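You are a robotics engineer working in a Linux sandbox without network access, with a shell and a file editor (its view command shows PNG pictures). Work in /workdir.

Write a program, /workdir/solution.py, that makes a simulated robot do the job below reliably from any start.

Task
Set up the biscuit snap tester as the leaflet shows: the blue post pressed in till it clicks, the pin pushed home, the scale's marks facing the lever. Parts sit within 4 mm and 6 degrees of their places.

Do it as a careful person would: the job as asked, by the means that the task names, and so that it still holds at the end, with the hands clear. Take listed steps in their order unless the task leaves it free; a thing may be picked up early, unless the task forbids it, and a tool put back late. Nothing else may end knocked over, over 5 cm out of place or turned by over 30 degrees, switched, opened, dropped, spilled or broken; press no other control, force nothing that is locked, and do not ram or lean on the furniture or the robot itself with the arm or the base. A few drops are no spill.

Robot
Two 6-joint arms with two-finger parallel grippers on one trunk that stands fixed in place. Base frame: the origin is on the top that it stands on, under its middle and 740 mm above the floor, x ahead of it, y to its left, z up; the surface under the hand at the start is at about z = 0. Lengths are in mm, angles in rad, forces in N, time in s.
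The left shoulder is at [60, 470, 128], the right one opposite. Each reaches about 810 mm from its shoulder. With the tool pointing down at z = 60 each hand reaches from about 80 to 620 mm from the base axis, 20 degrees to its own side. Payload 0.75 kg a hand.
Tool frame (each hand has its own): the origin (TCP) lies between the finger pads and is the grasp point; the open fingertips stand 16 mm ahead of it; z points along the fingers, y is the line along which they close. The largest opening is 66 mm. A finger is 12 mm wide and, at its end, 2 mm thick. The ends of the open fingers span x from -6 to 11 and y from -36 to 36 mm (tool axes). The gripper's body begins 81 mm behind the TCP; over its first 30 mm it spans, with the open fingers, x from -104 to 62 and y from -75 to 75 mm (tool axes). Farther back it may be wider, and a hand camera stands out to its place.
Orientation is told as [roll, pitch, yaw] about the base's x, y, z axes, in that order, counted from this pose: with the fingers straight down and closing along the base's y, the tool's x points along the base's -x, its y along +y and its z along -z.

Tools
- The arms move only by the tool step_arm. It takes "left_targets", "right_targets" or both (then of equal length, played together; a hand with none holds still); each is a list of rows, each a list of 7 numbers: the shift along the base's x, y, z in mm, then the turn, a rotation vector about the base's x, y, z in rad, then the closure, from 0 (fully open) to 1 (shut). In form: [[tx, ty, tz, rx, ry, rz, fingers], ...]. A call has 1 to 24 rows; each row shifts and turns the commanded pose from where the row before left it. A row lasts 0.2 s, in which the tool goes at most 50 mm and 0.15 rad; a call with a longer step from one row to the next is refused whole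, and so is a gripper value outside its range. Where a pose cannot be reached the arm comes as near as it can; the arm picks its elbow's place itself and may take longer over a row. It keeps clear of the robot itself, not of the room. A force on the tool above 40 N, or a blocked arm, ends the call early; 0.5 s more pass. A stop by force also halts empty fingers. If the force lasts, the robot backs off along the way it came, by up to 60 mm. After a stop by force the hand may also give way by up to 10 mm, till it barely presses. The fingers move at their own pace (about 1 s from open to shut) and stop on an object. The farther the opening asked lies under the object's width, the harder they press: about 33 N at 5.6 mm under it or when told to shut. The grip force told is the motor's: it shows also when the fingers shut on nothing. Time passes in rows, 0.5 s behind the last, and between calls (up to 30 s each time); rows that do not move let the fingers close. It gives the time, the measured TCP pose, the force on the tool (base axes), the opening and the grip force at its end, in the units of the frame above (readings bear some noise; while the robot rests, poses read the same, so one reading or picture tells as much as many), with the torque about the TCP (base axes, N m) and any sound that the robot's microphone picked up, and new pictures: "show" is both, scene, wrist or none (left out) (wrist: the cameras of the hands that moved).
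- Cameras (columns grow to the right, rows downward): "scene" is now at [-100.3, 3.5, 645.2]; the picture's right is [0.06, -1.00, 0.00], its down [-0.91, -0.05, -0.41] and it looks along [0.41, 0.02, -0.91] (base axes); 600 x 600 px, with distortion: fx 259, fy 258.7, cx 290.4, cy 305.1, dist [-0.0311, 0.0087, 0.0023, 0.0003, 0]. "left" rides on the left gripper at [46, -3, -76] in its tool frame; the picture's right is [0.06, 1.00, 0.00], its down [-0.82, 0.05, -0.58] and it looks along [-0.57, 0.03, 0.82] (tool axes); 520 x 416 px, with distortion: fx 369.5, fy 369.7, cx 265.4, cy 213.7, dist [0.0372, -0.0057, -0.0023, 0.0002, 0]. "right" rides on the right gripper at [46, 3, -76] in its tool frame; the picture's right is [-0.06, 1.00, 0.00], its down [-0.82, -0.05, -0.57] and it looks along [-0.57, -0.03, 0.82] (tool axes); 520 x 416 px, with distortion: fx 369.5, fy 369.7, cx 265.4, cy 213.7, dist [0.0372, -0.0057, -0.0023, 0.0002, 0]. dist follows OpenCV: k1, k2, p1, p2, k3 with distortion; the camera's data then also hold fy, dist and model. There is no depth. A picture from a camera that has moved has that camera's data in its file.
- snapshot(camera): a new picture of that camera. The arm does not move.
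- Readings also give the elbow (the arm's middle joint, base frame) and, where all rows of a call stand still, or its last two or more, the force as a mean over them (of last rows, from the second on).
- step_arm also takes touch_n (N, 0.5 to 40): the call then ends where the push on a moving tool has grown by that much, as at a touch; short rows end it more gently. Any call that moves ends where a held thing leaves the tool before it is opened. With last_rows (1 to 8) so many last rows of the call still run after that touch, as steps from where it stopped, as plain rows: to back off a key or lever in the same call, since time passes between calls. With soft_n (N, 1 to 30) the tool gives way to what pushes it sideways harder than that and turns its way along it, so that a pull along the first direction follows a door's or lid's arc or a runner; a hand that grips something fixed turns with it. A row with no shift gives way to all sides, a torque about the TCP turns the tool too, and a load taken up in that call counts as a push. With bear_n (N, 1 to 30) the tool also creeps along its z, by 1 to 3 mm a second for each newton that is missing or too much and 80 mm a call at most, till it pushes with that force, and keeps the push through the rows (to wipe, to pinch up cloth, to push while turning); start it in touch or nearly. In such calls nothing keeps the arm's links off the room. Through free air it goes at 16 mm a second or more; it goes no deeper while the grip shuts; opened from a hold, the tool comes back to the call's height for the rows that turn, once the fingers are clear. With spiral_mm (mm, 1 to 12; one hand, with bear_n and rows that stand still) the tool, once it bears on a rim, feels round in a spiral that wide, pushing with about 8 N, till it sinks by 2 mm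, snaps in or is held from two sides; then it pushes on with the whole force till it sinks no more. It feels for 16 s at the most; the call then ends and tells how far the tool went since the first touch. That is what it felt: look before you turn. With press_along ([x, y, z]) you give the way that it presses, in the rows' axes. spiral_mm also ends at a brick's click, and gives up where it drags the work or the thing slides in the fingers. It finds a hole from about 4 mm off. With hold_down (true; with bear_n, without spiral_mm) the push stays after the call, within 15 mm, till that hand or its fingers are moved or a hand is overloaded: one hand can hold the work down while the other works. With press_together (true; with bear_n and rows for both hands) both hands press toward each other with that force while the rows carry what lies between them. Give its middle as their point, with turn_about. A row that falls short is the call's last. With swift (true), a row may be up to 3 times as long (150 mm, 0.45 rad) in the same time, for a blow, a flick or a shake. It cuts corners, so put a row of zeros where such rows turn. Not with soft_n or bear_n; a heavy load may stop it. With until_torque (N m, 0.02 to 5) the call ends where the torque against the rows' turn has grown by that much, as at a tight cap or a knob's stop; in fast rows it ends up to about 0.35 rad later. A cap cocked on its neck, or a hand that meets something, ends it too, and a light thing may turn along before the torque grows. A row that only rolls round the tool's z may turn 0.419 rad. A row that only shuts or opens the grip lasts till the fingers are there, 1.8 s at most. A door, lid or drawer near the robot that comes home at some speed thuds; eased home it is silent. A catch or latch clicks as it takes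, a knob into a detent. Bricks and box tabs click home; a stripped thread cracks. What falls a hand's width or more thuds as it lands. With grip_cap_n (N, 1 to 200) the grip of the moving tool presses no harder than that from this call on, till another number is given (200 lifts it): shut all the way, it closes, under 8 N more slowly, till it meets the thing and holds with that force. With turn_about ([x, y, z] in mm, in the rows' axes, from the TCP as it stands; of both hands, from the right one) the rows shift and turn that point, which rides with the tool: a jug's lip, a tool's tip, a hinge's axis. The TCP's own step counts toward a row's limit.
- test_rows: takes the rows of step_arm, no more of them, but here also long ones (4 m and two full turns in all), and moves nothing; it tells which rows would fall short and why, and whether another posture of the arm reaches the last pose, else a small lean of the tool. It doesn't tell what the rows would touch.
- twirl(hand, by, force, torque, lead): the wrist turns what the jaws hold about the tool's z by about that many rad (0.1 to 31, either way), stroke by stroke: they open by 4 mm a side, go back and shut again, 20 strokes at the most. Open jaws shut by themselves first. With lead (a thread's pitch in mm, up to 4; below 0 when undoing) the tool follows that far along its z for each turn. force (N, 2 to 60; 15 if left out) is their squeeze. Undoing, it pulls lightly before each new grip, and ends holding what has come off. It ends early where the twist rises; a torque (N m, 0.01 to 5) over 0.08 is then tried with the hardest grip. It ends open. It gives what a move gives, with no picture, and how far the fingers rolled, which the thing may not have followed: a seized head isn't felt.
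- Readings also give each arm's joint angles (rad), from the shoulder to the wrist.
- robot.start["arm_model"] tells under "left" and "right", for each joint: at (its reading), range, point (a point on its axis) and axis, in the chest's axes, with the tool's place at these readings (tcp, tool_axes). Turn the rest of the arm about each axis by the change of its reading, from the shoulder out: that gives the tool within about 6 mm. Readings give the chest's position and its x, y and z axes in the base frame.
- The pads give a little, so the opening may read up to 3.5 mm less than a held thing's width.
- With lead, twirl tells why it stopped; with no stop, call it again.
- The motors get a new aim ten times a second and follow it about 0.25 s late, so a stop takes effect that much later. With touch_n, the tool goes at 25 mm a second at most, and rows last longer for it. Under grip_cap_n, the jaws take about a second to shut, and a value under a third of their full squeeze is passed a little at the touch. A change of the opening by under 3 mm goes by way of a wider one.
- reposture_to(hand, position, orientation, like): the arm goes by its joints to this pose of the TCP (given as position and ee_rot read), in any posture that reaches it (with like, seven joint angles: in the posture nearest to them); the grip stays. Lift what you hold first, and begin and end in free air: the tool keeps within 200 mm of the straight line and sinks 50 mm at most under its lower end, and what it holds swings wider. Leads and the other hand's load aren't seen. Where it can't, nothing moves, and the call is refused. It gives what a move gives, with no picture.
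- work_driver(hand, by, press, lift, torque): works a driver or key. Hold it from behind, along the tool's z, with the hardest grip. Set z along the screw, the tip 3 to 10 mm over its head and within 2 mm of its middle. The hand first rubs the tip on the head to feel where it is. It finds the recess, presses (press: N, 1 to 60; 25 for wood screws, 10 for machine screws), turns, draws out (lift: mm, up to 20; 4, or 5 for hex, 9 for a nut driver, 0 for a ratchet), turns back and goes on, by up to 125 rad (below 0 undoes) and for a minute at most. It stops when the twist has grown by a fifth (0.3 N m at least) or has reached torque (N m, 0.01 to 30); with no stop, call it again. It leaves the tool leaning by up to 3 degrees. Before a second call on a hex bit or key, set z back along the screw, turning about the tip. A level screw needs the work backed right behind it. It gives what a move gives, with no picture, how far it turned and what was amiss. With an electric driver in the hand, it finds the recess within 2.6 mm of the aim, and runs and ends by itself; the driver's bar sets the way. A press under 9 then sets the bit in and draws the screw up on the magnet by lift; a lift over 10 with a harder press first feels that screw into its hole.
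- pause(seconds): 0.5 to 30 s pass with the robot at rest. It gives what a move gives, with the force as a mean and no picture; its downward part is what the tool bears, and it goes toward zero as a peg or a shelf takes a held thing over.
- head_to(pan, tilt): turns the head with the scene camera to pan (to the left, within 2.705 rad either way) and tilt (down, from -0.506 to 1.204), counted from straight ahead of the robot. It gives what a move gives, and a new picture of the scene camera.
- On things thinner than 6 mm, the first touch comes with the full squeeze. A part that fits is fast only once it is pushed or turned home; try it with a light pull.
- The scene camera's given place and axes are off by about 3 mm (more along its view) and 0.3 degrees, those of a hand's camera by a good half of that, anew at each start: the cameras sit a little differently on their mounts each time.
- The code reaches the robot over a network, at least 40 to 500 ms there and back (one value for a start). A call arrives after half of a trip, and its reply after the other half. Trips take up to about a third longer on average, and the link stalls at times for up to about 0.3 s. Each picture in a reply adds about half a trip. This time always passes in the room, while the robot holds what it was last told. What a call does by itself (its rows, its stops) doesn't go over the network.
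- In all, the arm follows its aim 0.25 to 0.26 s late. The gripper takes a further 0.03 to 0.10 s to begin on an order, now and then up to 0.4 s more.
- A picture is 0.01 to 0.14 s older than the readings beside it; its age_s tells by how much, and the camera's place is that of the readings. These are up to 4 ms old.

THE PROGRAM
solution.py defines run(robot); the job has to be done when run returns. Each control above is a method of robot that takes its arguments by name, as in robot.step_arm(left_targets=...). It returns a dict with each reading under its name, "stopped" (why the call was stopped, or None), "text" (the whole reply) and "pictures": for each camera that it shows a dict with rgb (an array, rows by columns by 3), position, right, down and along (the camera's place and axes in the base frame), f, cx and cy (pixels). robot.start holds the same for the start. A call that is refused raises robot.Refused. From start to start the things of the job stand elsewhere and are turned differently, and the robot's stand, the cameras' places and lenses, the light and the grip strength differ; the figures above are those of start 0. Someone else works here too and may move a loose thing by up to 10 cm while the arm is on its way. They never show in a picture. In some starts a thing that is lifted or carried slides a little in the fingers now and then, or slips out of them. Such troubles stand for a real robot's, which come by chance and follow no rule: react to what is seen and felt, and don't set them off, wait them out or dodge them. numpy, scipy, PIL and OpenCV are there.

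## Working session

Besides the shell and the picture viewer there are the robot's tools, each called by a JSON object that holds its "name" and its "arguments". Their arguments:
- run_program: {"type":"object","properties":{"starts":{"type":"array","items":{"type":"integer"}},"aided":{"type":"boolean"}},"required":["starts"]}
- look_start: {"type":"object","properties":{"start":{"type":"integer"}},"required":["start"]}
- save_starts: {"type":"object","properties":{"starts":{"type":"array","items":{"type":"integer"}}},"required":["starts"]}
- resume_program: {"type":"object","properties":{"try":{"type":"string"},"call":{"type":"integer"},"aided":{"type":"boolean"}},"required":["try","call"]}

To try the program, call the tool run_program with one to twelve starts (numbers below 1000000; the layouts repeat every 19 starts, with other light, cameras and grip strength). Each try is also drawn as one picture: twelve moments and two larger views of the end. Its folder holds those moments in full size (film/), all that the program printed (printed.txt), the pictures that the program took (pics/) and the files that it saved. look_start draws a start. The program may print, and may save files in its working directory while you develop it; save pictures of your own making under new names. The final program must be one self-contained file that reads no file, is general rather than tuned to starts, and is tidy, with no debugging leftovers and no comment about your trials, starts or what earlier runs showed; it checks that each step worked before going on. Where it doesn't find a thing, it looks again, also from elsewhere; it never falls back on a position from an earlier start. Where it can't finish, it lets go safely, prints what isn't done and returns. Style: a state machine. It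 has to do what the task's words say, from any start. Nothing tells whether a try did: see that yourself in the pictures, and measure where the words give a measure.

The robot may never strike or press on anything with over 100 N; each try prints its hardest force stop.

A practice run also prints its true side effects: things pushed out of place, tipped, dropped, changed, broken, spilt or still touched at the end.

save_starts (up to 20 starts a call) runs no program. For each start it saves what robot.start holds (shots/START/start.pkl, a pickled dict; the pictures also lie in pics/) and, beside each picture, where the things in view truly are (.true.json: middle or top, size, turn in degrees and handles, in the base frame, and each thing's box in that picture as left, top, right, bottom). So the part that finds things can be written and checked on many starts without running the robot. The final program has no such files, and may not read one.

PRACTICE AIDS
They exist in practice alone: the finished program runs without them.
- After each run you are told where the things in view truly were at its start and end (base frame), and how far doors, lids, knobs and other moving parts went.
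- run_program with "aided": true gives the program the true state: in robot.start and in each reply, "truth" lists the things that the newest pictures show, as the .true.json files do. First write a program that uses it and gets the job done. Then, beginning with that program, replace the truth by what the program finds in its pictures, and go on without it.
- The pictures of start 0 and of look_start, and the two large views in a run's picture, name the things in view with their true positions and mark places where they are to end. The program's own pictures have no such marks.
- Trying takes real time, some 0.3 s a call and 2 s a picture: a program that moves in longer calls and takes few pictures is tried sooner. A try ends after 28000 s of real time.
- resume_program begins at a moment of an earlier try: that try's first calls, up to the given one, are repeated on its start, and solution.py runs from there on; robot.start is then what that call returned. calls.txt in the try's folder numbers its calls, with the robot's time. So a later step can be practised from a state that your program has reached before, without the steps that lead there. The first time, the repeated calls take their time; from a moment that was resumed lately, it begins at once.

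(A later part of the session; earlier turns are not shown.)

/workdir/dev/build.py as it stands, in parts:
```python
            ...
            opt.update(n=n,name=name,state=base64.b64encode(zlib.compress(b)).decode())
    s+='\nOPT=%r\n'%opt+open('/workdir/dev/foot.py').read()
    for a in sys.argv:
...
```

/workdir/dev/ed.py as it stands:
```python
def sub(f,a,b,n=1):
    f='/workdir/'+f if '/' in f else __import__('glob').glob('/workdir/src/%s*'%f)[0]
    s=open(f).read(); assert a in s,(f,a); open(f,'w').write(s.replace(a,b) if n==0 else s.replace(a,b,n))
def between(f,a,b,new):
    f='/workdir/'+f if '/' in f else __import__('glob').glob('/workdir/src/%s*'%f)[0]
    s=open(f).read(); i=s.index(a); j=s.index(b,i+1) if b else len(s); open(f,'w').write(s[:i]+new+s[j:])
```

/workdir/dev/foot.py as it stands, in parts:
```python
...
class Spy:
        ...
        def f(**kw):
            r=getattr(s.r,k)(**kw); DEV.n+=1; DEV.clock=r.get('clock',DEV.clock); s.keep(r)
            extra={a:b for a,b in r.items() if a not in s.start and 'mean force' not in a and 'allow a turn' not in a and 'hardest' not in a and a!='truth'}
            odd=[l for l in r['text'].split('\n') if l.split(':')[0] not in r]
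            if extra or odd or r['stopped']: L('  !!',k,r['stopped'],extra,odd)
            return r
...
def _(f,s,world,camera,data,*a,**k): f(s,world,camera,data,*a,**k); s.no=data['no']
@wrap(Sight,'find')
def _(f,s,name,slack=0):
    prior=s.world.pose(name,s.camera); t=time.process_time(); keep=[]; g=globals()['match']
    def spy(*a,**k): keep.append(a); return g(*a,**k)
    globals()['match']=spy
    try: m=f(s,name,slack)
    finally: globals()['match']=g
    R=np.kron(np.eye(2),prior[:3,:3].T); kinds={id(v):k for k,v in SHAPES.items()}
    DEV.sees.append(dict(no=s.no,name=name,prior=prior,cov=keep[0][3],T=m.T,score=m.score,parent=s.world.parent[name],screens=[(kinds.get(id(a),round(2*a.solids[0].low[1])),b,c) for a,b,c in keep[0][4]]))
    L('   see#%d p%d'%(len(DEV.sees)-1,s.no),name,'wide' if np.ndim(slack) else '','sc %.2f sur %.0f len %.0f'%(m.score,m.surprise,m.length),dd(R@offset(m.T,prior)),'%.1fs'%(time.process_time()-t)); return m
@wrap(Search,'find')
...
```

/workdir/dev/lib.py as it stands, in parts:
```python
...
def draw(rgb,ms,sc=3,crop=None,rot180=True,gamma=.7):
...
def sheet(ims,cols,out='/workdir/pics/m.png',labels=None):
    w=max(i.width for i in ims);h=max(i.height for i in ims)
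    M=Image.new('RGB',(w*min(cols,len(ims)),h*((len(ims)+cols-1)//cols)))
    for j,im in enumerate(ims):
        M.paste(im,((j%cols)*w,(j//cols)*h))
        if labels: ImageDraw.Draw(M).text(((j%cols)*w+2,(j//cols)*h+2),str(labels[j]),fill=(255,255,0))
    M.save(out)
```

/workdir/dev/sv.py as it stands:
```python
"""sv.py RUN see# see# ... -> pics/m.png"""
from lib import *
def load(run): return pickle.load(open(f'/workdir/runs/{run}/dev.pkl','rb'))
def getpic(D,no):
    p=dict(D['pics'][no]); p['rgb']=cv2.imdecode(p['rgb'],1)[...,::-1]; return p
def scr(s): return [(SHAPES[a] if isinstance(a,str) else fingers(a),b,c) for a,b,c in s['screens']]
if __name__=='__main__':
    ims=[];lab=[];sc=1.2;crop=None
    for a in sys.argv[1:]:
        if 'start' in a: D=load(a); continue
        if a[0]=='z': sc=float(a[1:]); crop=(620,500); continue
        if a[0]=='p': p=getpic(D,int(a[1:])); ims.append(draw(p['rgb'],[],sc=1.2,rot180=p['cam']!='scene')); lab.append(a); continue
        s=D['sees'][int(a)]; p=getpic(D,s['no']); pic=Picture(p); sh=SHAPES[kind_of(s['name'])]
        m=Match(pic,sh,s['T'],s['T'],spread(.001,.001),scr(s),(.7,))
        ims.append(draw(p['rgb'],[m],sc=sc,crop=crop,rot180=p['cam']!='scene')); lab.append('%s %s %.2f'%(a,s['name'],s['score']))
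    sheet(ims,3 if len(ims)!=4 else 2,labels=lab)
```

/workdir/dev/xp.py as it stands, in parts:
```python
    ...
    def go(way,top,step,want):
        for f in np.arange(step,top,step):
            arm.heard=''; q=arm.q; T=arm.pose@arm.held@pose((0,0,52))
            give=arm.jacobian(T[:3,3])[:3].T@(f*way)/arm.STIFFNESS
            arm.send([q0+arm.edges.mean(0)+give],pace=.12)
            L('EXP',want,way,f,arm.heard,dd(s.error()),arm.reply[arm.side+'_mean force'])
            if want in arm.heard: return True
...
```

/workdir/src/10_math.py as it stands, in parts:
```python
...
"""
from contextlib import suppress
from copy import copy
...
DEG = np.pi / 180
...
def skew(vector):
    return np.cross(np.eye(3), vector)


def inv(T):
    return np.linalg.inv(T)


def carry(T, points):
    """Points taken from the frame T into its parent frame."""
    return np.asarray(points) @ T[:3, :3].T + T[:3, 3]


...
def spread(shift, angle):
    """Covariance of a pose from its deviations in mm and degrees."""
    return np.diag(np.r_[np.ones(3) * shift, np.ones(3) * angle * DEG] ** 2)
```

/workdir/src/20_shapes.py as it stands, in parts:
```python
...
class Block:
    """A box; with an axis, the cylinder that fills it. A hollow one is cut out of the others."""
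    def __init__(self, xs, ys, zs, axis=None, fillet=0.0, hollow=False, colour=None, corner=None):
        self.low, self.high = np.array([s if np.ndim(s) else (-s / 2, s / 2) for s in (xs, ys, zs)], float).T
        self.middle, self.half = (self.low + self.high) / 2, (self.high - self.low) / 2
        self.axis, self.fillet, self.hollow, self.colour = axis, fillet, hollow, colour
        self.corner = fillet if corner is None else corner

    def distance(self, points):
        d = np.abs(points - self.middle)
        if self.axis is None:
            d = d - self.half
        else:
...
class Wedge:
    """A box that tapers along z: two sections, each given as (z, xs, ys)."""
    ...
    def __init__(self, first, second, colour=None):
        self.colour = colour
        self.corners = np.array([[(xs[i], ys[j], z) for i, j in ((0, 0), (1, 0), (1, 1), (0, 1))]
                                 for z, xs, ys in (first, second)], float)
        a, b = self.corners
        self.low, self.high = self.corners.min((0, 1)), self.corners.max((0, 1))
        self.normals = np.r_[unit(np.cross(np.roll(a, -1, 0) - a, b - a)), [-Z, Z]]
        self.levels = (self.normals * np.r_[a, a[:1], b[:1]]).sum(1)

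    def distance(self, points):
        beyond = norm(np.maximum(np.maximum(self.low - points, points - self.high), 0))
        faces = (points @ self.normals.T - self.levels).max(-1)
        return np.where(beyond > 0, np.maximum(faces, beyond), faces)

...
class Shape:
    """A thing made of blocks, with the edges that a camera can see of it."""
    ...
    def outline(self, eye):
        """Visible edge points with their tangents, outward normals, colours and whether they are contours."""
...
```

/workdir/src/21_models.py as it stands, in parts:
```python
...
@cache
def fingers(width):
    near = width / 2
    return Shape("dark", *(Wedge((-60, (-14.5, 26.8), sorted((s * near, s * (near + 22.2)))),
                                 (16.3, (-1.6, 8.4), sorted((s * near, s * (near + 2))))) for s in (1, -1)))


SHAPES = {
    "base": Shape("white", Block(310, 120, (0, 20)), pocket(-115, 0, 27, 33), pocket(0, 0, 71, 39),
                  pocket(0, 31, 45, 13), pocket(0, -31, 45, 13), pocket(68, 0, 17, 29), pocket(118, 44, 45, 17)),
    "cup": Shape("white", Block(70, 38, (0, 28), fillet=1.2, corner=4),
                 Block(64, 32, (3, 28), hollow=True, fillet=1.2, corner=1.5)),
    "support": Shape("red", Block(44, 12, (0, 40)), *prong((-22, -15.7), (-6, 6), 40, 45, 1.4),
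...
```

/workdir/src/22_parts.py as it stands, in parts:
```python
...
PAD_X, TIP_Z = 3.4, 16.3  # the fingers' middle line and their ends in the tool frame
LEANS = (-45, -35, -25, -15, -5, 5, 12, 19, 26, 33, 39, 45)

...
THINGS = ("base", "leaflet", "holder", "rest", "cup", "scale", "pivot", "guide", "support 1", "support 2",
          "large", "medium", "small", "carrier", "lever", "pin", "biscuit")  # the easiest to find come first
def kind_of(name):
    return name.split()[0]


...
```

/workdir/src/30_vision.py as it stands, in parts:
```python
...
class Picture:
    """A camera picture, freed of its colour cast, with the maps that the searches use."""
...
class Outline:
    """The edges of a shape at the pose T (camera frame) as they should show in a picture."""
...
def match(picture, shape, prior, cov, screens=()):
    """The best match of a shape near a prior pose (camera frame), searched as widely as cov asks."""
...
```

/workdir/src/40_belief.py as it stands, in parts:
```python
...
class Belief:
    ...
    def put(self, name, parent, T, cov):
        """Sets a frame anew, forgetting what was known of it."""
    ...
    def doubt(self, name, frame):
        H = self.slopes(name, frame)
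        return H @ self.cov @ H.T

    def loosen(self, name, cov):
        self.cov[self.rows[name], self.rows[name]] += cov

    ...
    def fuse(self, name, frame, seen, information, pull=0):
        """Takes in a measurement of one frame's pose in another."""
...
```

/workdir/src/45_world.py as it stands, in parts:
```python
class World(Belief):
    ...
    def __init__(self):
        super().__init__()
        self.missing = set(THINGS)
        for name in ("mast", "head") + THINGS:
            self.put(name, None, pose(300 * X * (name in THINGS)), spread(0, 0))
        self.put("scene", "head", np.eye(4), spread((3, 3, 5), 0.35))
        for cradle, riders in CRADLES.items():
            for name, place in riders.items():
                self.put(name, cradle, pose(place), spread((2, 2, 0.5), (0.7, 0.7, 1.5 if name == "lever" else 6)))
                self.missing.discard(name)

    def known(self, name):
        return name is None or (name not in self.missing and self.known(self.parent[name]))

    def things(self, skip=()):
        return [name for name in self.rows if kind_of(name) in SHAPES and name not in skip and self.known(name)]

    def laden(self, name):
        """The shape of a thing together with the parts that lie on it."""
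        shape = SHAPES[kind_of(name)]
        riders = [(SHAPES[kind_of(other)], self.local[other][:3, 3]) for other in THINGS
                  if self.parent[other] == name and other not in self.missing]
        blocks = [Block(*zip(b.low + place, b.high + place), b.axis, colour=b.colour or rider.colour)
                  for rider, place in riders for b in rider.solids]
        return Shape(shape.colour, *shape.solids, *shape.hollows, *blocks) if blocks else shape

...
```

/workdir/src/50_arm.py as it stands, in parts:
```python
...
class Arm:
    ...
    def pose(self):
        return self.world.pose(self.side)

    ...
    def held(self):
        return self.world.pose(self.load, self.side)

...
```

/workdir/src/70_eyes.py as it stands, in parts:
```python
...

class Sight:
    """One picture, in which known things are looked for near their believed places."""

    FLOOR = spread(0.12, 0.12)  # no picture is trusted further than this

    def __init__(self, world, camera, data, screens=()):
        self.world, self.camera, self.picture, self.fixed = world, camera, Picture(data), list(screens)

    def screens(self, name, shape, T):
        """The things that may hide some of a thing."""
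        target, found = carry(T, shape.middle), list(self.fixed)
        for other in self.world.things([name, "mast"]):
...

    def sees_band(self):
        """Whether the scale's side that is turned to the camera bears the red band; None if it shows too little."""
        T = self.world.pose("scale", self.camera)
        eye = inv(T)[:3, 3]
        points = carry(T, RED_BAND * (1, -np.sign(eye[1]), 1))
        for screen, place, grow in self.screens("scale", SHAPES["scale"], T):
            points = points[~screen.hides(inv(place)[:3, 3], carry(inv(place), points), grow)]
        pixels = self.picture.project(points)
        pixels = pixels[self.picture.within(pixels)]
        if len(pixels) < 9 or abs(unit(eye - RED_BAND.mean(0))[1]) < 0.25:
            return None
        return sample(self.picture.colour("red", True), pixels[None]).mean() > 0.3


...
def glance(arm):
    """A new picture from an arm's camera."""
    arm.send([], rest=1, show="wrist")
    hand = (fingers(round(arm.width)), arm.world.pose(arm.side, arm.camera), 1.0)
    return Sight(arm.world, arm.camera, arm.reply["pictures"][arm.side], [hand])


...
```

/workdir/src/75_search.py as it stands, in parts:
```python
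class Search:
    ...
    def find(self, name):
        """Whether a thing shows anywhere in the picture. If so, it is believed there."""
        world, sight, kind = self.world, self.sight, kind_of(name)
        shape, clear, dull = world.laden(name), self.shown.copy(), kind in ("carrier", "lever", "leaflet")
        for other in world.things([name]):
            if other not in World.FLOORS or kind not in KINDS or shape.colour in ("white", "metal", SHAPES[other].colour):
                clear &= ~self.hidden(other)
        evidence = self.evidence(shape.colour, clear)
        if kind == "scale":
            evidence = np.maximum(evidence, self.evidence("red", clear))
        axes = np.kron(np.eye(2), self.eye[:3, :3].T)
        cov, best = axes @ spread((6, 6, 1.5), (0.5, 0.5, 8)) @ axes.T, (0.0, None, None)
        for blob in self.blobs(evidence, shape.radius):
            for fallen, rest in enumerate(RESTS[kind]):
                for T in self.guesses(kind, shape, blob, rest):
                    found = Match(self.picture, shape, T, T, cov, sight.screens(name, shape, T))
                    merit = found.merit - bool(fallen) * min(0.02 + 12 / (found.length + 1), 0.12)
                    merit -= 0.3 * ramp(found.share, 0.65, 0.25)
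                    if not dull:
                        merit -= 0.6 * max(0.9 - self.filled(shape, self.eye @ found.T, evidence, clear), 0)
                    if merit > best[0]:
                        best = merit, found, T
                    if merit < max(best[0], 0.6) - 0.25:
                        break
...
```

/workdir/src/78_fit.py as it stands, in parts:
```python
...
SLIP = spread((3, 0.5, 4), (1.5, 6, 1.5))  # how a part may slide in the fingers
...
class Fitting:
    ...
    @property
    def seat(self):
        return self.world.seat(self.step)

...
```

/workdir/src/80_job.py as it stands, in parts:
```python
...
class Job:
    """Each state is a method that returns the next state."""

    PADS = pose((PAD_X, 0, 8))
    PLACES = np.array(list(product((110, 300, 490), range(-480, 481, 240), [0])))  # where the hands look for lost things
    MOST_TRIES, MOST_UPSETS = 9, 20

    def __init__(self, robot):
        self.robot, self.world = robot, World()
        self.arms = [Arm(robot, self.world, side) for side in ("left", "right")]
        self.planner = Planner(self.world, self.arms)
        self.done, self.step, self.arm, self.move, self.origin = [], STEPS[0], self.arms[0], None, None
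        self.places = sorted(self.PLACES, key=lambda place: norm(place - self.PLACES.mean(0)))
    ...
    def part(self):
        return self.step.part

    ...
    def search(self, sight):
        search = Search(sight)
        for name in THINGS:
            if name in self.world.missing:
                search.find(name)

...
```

View /workdir/pics/m.png

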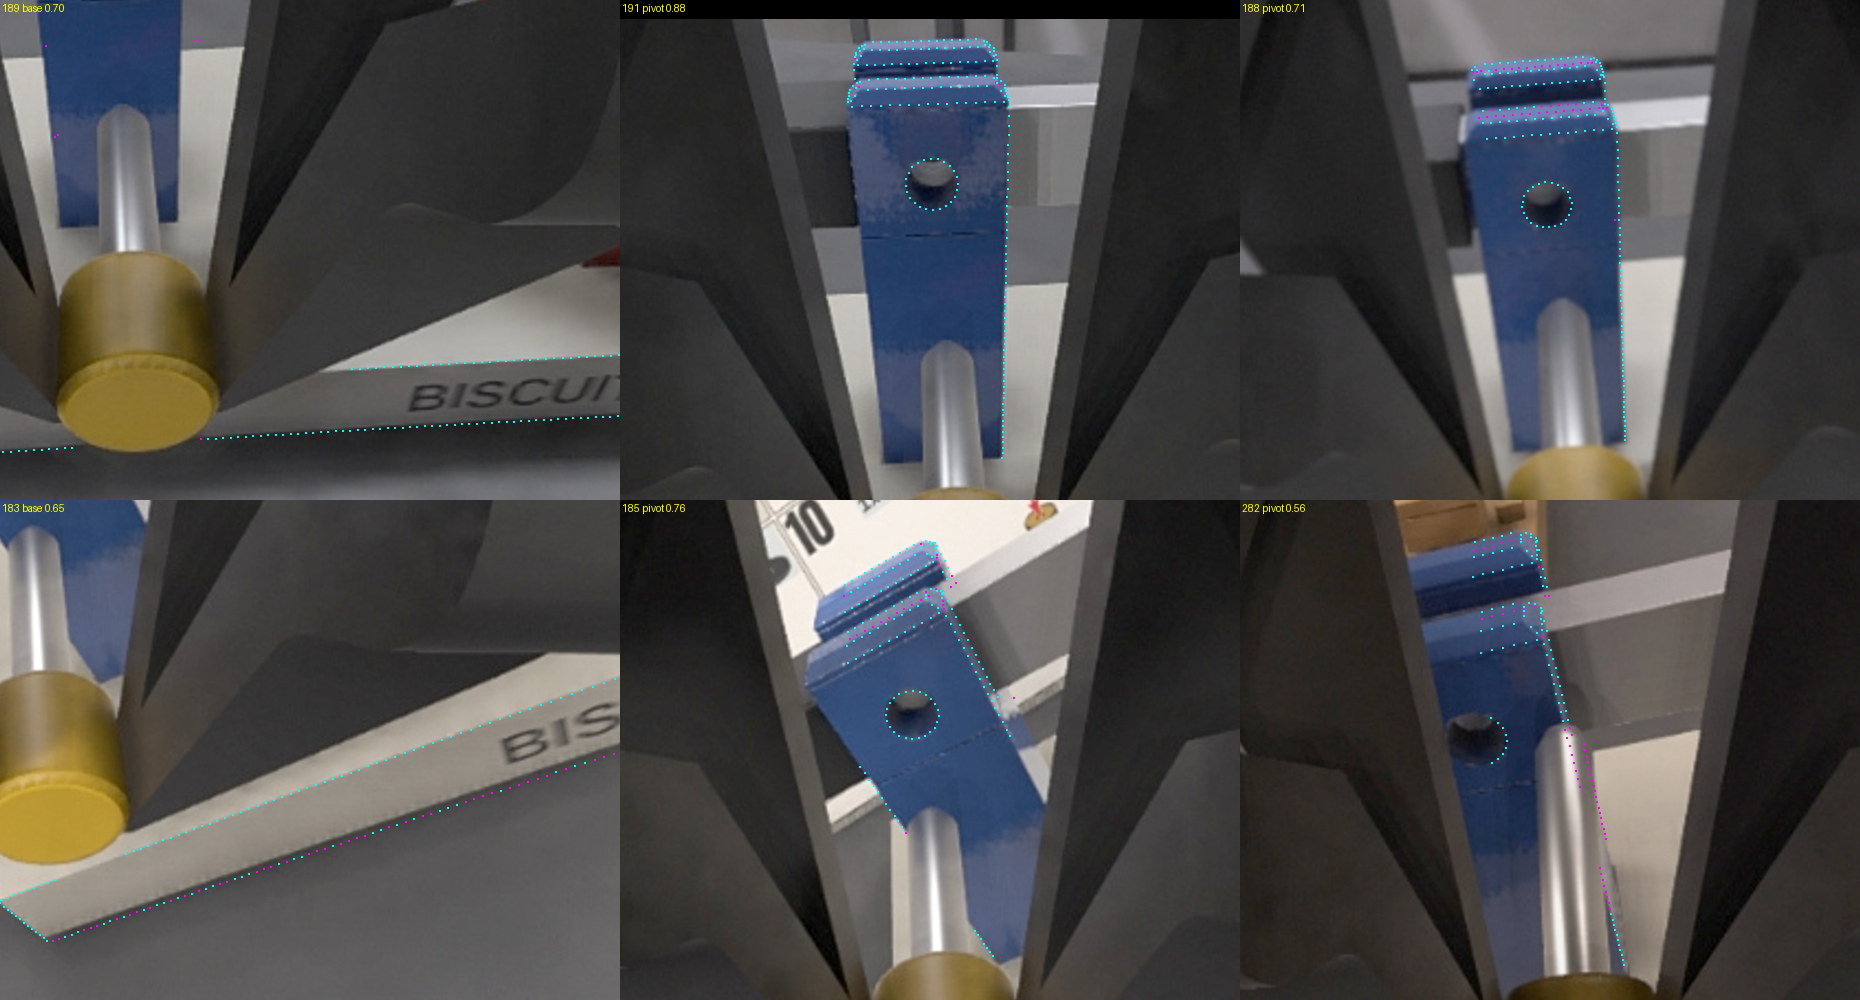

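```bash
cd /workdir; cp -r src /tmp/src_011; cat > /tmp/e.py <<'E'
import sys; sys.path.insert(0,'/workdir/dev')
from ed import *
sub('10','''    return np.diag(np.r_[np.ones(3) * shift, np.ones(3) * angle * DEG] ** 2)
''','''    return np.diag(np.r_[np.ones(3) * shift, np.ones(3) * angle * DEG] ** 2)


def about(point, cov):
    """Covariance of a pose whose turns go about a point away from its origin."""
    lever = np.eye(6)
    lever[:3, 3:] = skew(point)
    return lever @ cov @ lever.T
''')
sub('20','''        self.corner = fillet if corner is None else corner
''','''        self.corner = fillet if corner is None else corner

    def moved(self, shift, colour):
        return Block(*zip(self.low + shift, self.high + shift), self.axis, self.fillet, self.hollow,
                     self.colour or colour, self.corner)
''')
sub('20','''        self.levels = (self.normals * np.r_[a, a[:1], b[:1]]).sum(1)
''','''        self.levels = (self.normals * np.r_[a, a[:1], b[:1]]).sum(1)

    def moved(self, shift, colour):
        return Wedge(*((c[0, 2], c[:2, 0], c[1:3, 1]) for c in self.corners + shift), self.colour or colour)
''')
between('21','def fingers','SHAPES = {','''def fingers(width):
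    near, splay = width / 2, 5 * (1 - width / 66)
    return Shape("dark", *(Wedge((-60, (-14.5, 26.8), sorted((s * (near + splay), s * (near + 22.2)))),
                                 (16.3, (-1.6, 8.4), sorted((s * near, s * (near + 2))))) for s in (1, -1)))


''')
between('45','    def laden','    def seat','''    def riders(self, name):
        """The parts that lie on a thing, or on one of those."""
        first = [other for other in THINGS if self.parent[other] == name and other not in self.missing]
        return first + [rider for other in first for rider in self.riders(other)]

    def laden(self, name, riders):
        """The shape of a thing together with some parts that lie on it."""
        shape = SHAPES[kind_of(name)]
        parts = [(SHAPES[kind_of(other)], self.pose(other, name)[:3, 3]) for other in riders]
        blocks = [block.moved(place, part.colour) for part, place in parts for block in part.solids + part.hollows]
        return Shape(shape.colour, *shape.solids, *shape.hollows, *blocks) if blocks else shape

''')
sub('45','''                self.put(name, cradle, pose(place), spread((2, 2, 0.5), (0.7, 0.7, 1.5 if name == "lever" else 6)))''','''                self.put(name, cradle, pose(place), spread((0.8, 1, 0.5), (0.7, 0.7, 1 if name == "lever" else 6)))''')
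sub('45','''        self.missing = set(THINGS)
''','''        self.missing, self.clicked = set(THINGS), False
''')
sub('45','''    def known(self''','''    def hear(self, sounds):
        """The blue post's catch snaps as it takes, and pops as it lets go."""
        for sound in re.findall("snap|click|pop", str(sounds)):
            self.clicked = sound != "pop"

    def known(self''')
sub('10','from contextlib','import re\nfrom contextlib')
sub('75','world.laden(name), self.shown.copy(), kind in ("carrier", "lever", "leaflet")','world.laden(name, world.riders(name)), self.shown.copy(), kind in ("carrier", "lever", "leaflet")')
between('70','    FLOOR = spread','    def sees_band','''    FINE, COARSE = spread(0.12, 0.12), spread(0.7, 0.4)  # how far one thing's match is trusted, and a group's

    def __init__(self, world, camera, data, screens=()):
        self.world, self.camera, self.picture, self.fixed = world, camera, Picture(data), list(screens)

    def screens(self, names, shape, T):
        """The other things that may hide some of a shape."""
        target, found = carry(T, shape.middle), list(self.fixed)
        for other in self.world.things([*names, "mast"]):
            screen, place = SHAPES[kind_of(other)], self.world.pose(other, self.camera)
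            shares = np.linspace(0.05, 1, 20)
            if (screen.distance(carry(inv(place), shares[:, None] * target)) < shares * shape.radius + 10).any():
                found.append((screen, place, 0.5))
        return found

    def find(self, name, riders, slack=0):
        """The best match of a thing; slack (its parent's axes) widens the search."""
        axes = np.kron(np.eye(2), self.world.pose(self.world.parent[name], self.camera)[:3, :3])
        cov = 2 * self.world.doubt(name, self.camera) + spread(0.4, 0.2) + axes @ (slack * np.ones((6, 6))) @ axes.T
        shape, T = self.world.laden(name, riders), self.world.pose(name, self.camera)
        return match(self.picture, shape, T, cov, self.screens([name, *riders], shape, T))

    def trust(self, name, found, floor=FINE):
        floor = about(found.T[:3, :3] @ found.outline.local.mean(0), floor)
        soften = np.linalg.inv(np.eye(6) + found.information @ floor)
        self.world.fuse(name, self.camera, found.T, soften @ found.information, soften @ found.pull)

    def see(self, name, *slacks, least=0.55, riders=()):
        """Whether a thing shows where it is believed, or else within ever wider slacks. What shows is taken in."""
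        found, moved = self.find(name, riders), 0
        for k, slack in enumerate(slacks):
            if found.merit < 0.9 - 0.1 * (k + bool(riders)):
                other = self.find(name, riders, slack)
                if other.merit > found.merit + 0.04 * (k + 1) and other.length > 0.5 * found.length:
                    found, moved = other, slack
        good = found.merit > least and found.length > 60
        if good:
            self.world.loosen(name, moved)
            self.trust(name, found, self.COARSE if riders else self.FINE)
        return good

    def see_laden(self, name, riders, least=0.6):
        """Whether a thing shows with the parts on it. They are first found as one, then each by itself."""
        if not self.see(name, SHOVE, least=least, riders=riders):
            return False
        for other in riders:
            self.world.loosen(other, RATTLE)
        for other in (*riders, name) if riders else ():
            found = self.find(other, ())
            if found.merit > 0.6 and found.length > 60 and found.surprise < 15:
                self.trust(other, found)
        return True

    def see_load(self, arm):
        """Whether the held part shows between the fingers."""
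        slip = about(PADS[:3, 3] - arm.held[:3, 3], SLIP)
        return self.see(arm.load, slip, 7 * slip, least=0.45)

''')
sub('70','class Sight:','''SLIP = spread((2, 0.5, 3), (1.2, 6, 1.2))  # how a part may slide in the fingers
SHOVE = spread((4, 4, 0.1), (0.1, 0.1, 2))  # how a thing on the table may have been pushed
RATTLE = spread((0.1, 0.1, 0.02), 0.05)  # how a seated part may shift between two looks


class Sight:''')
sub('70','self.screens("scale", ','self.screens(["scale"], ')
sub('75','sight.screens(name, ','sight.screens([name], ')
sub('70','fingers(round(arm.width))','fingers(round(arm.width + 1.5 * bool(arm.load)))')
sub('22','LEANS = (','PADS = pose((PAD_X, 0, 8))\nLEANS = (')
sub('dev/foot.py',"def _(f,s,name,slack=0):","def _(f,s,name,riders,slack=0):")
sub('dev/foot.py',"m=f(s,name,slack)","m=f(s,name,riders,slack)")
sub('dev/foot.py',"dict(no=s.no,name=name,","dict(no=s.no,name=name,riders=[(kind_of(r),s.world.pose(r,name)[:3,3]) for r in riders],")
sub('dev/foot.py',"round(2*a.solids[0].low[1])","round(2*a.solids[0].low[1])")
sub('dev/foot.py',"s.no),name,'wide'","s.no),name+'+'*len(riders),'wide'")
sub('dev/sv.py',"sh=SHAPES[kind_of(s['name'])]","sh=SHAPES[kind_of(s['name'])]\n        if s.get('riders'): sh=Shape(sh.colour,*sh.solids,*sh.hollows,*[b.moved(t,SHAPES[k].colour) for k,t in s['riders'] for b in SHAPES[k].solids+SHAPES[k].hollows])")
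E
python3 /tmp/e.py; sed -n 1,6p dev/lib.py; sed -n 16,60p dev/lib.py
```

```text
import glob,os,pickle,sys,time
import numpy as np
from PIL import Image, ImageDraw
for _f in sorted(glob.glob('/workdir/src/*.py')): exec(compile(open(_f).read(),_f,'exec'))
np.set_printoptions(precision=2,suppress=True,linewidth=200)
TN={'tester base':'base','guide post':'guide','biscuit support':'support','crumb cup':'cup','scale plate':'scale','finger biscuit':'biscuit','lever arm':'lever','pivot pin':'pin','weight carrier':'carrier','large weight':'large','medium weight':'medium','small weight':'small','pivot post':'pivot','leaflet':'leaflet','lever holder':'holder','biscuit rest':'rest'}
def draw(rgb,ms,sc=3,crop=None,rot180=True,gamma=.7):
    a=(255*(np.clip(rgb,0,255)/255.)**gamma).astype(np.uint8)
    im=Image.fromarray(a).resize((int(a.shape[1]*sc),int(a.shape[0]*sc)),Image.BICUBIC); d=ImageDraw.Draw(im); P=[]
    for m in ms:
        o=getattr(m,'outline',m)
        if not hasattr(o,'local'): continue
        px=o.picture.project(carry(m.T,o.local)); P.append(px)
        for k,(u,v) in enumerate((px+.5)*sc-.5):
            ok=m.hits[k]>.4 if hasattr(m,'hits') else True
            d.rectangle([u-.5,v-.5,u+.5,v+.5],fill=(0,255,255) if ok else (255,0,255))
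    if crop and P:
        P=np.concatenate(P); c=(P.min(0)+P.max(0))/2*sc; im=im.crop((int(c[0]-crop[0]/2),int(c[1]-crop[1]/2),int(c[0]-crop[0]/2)+crop[0],int(c[1]-crop[1]/2)+crop[1]))
    return im.rotate(180) if rot180 else im
def sheet(ims,cols,out='/workdir/pics/m.png',labels=None):
    w=max(i.width for i in ims);h=max(i.height for i in ims)
    M=Image.new('RGB',(w*min(cols,len(ims)),h*((len(ims)+cols-1)//cols)))
    for j,im in enumerate(ims):
        M.paste(im,((j%cols)*w,(j//cols)*h))
        if labels: ImageDraw.Draw(M).text(((j%cols)*w+2,(j//cols)*h+2),str(labels[j]),fill=(255,255,0))
    M.save(out)
```

```bash
cd /workdir/dev; cat > /tmp/f.py <<'E'
import sys; sys.path.insert(0,'/workdir/dev')
from sv import *
D=load('011_start12'); ims=[];lab=[]
for nm in('pin','lever','scale','carrier','pivot','cup'):
    s=[s for s in D['sees'] if s['name']==nm and s['parent'] in('left','right')][0]
    w,T,g=s['screens'][0]; p=getpic(D,s['no']); pic=Picture(p)
    o=Outline(pic,fingers(round(w+1.5)),T); ims.append(draw(p['rgb'],[o],sc=1.15,gamma=.5)); lab.append('%s %d'%(nm,w))
sheet(ims,3,labels=lab)
E
python3 /tmp/f.py
```

```text
(no output)
```

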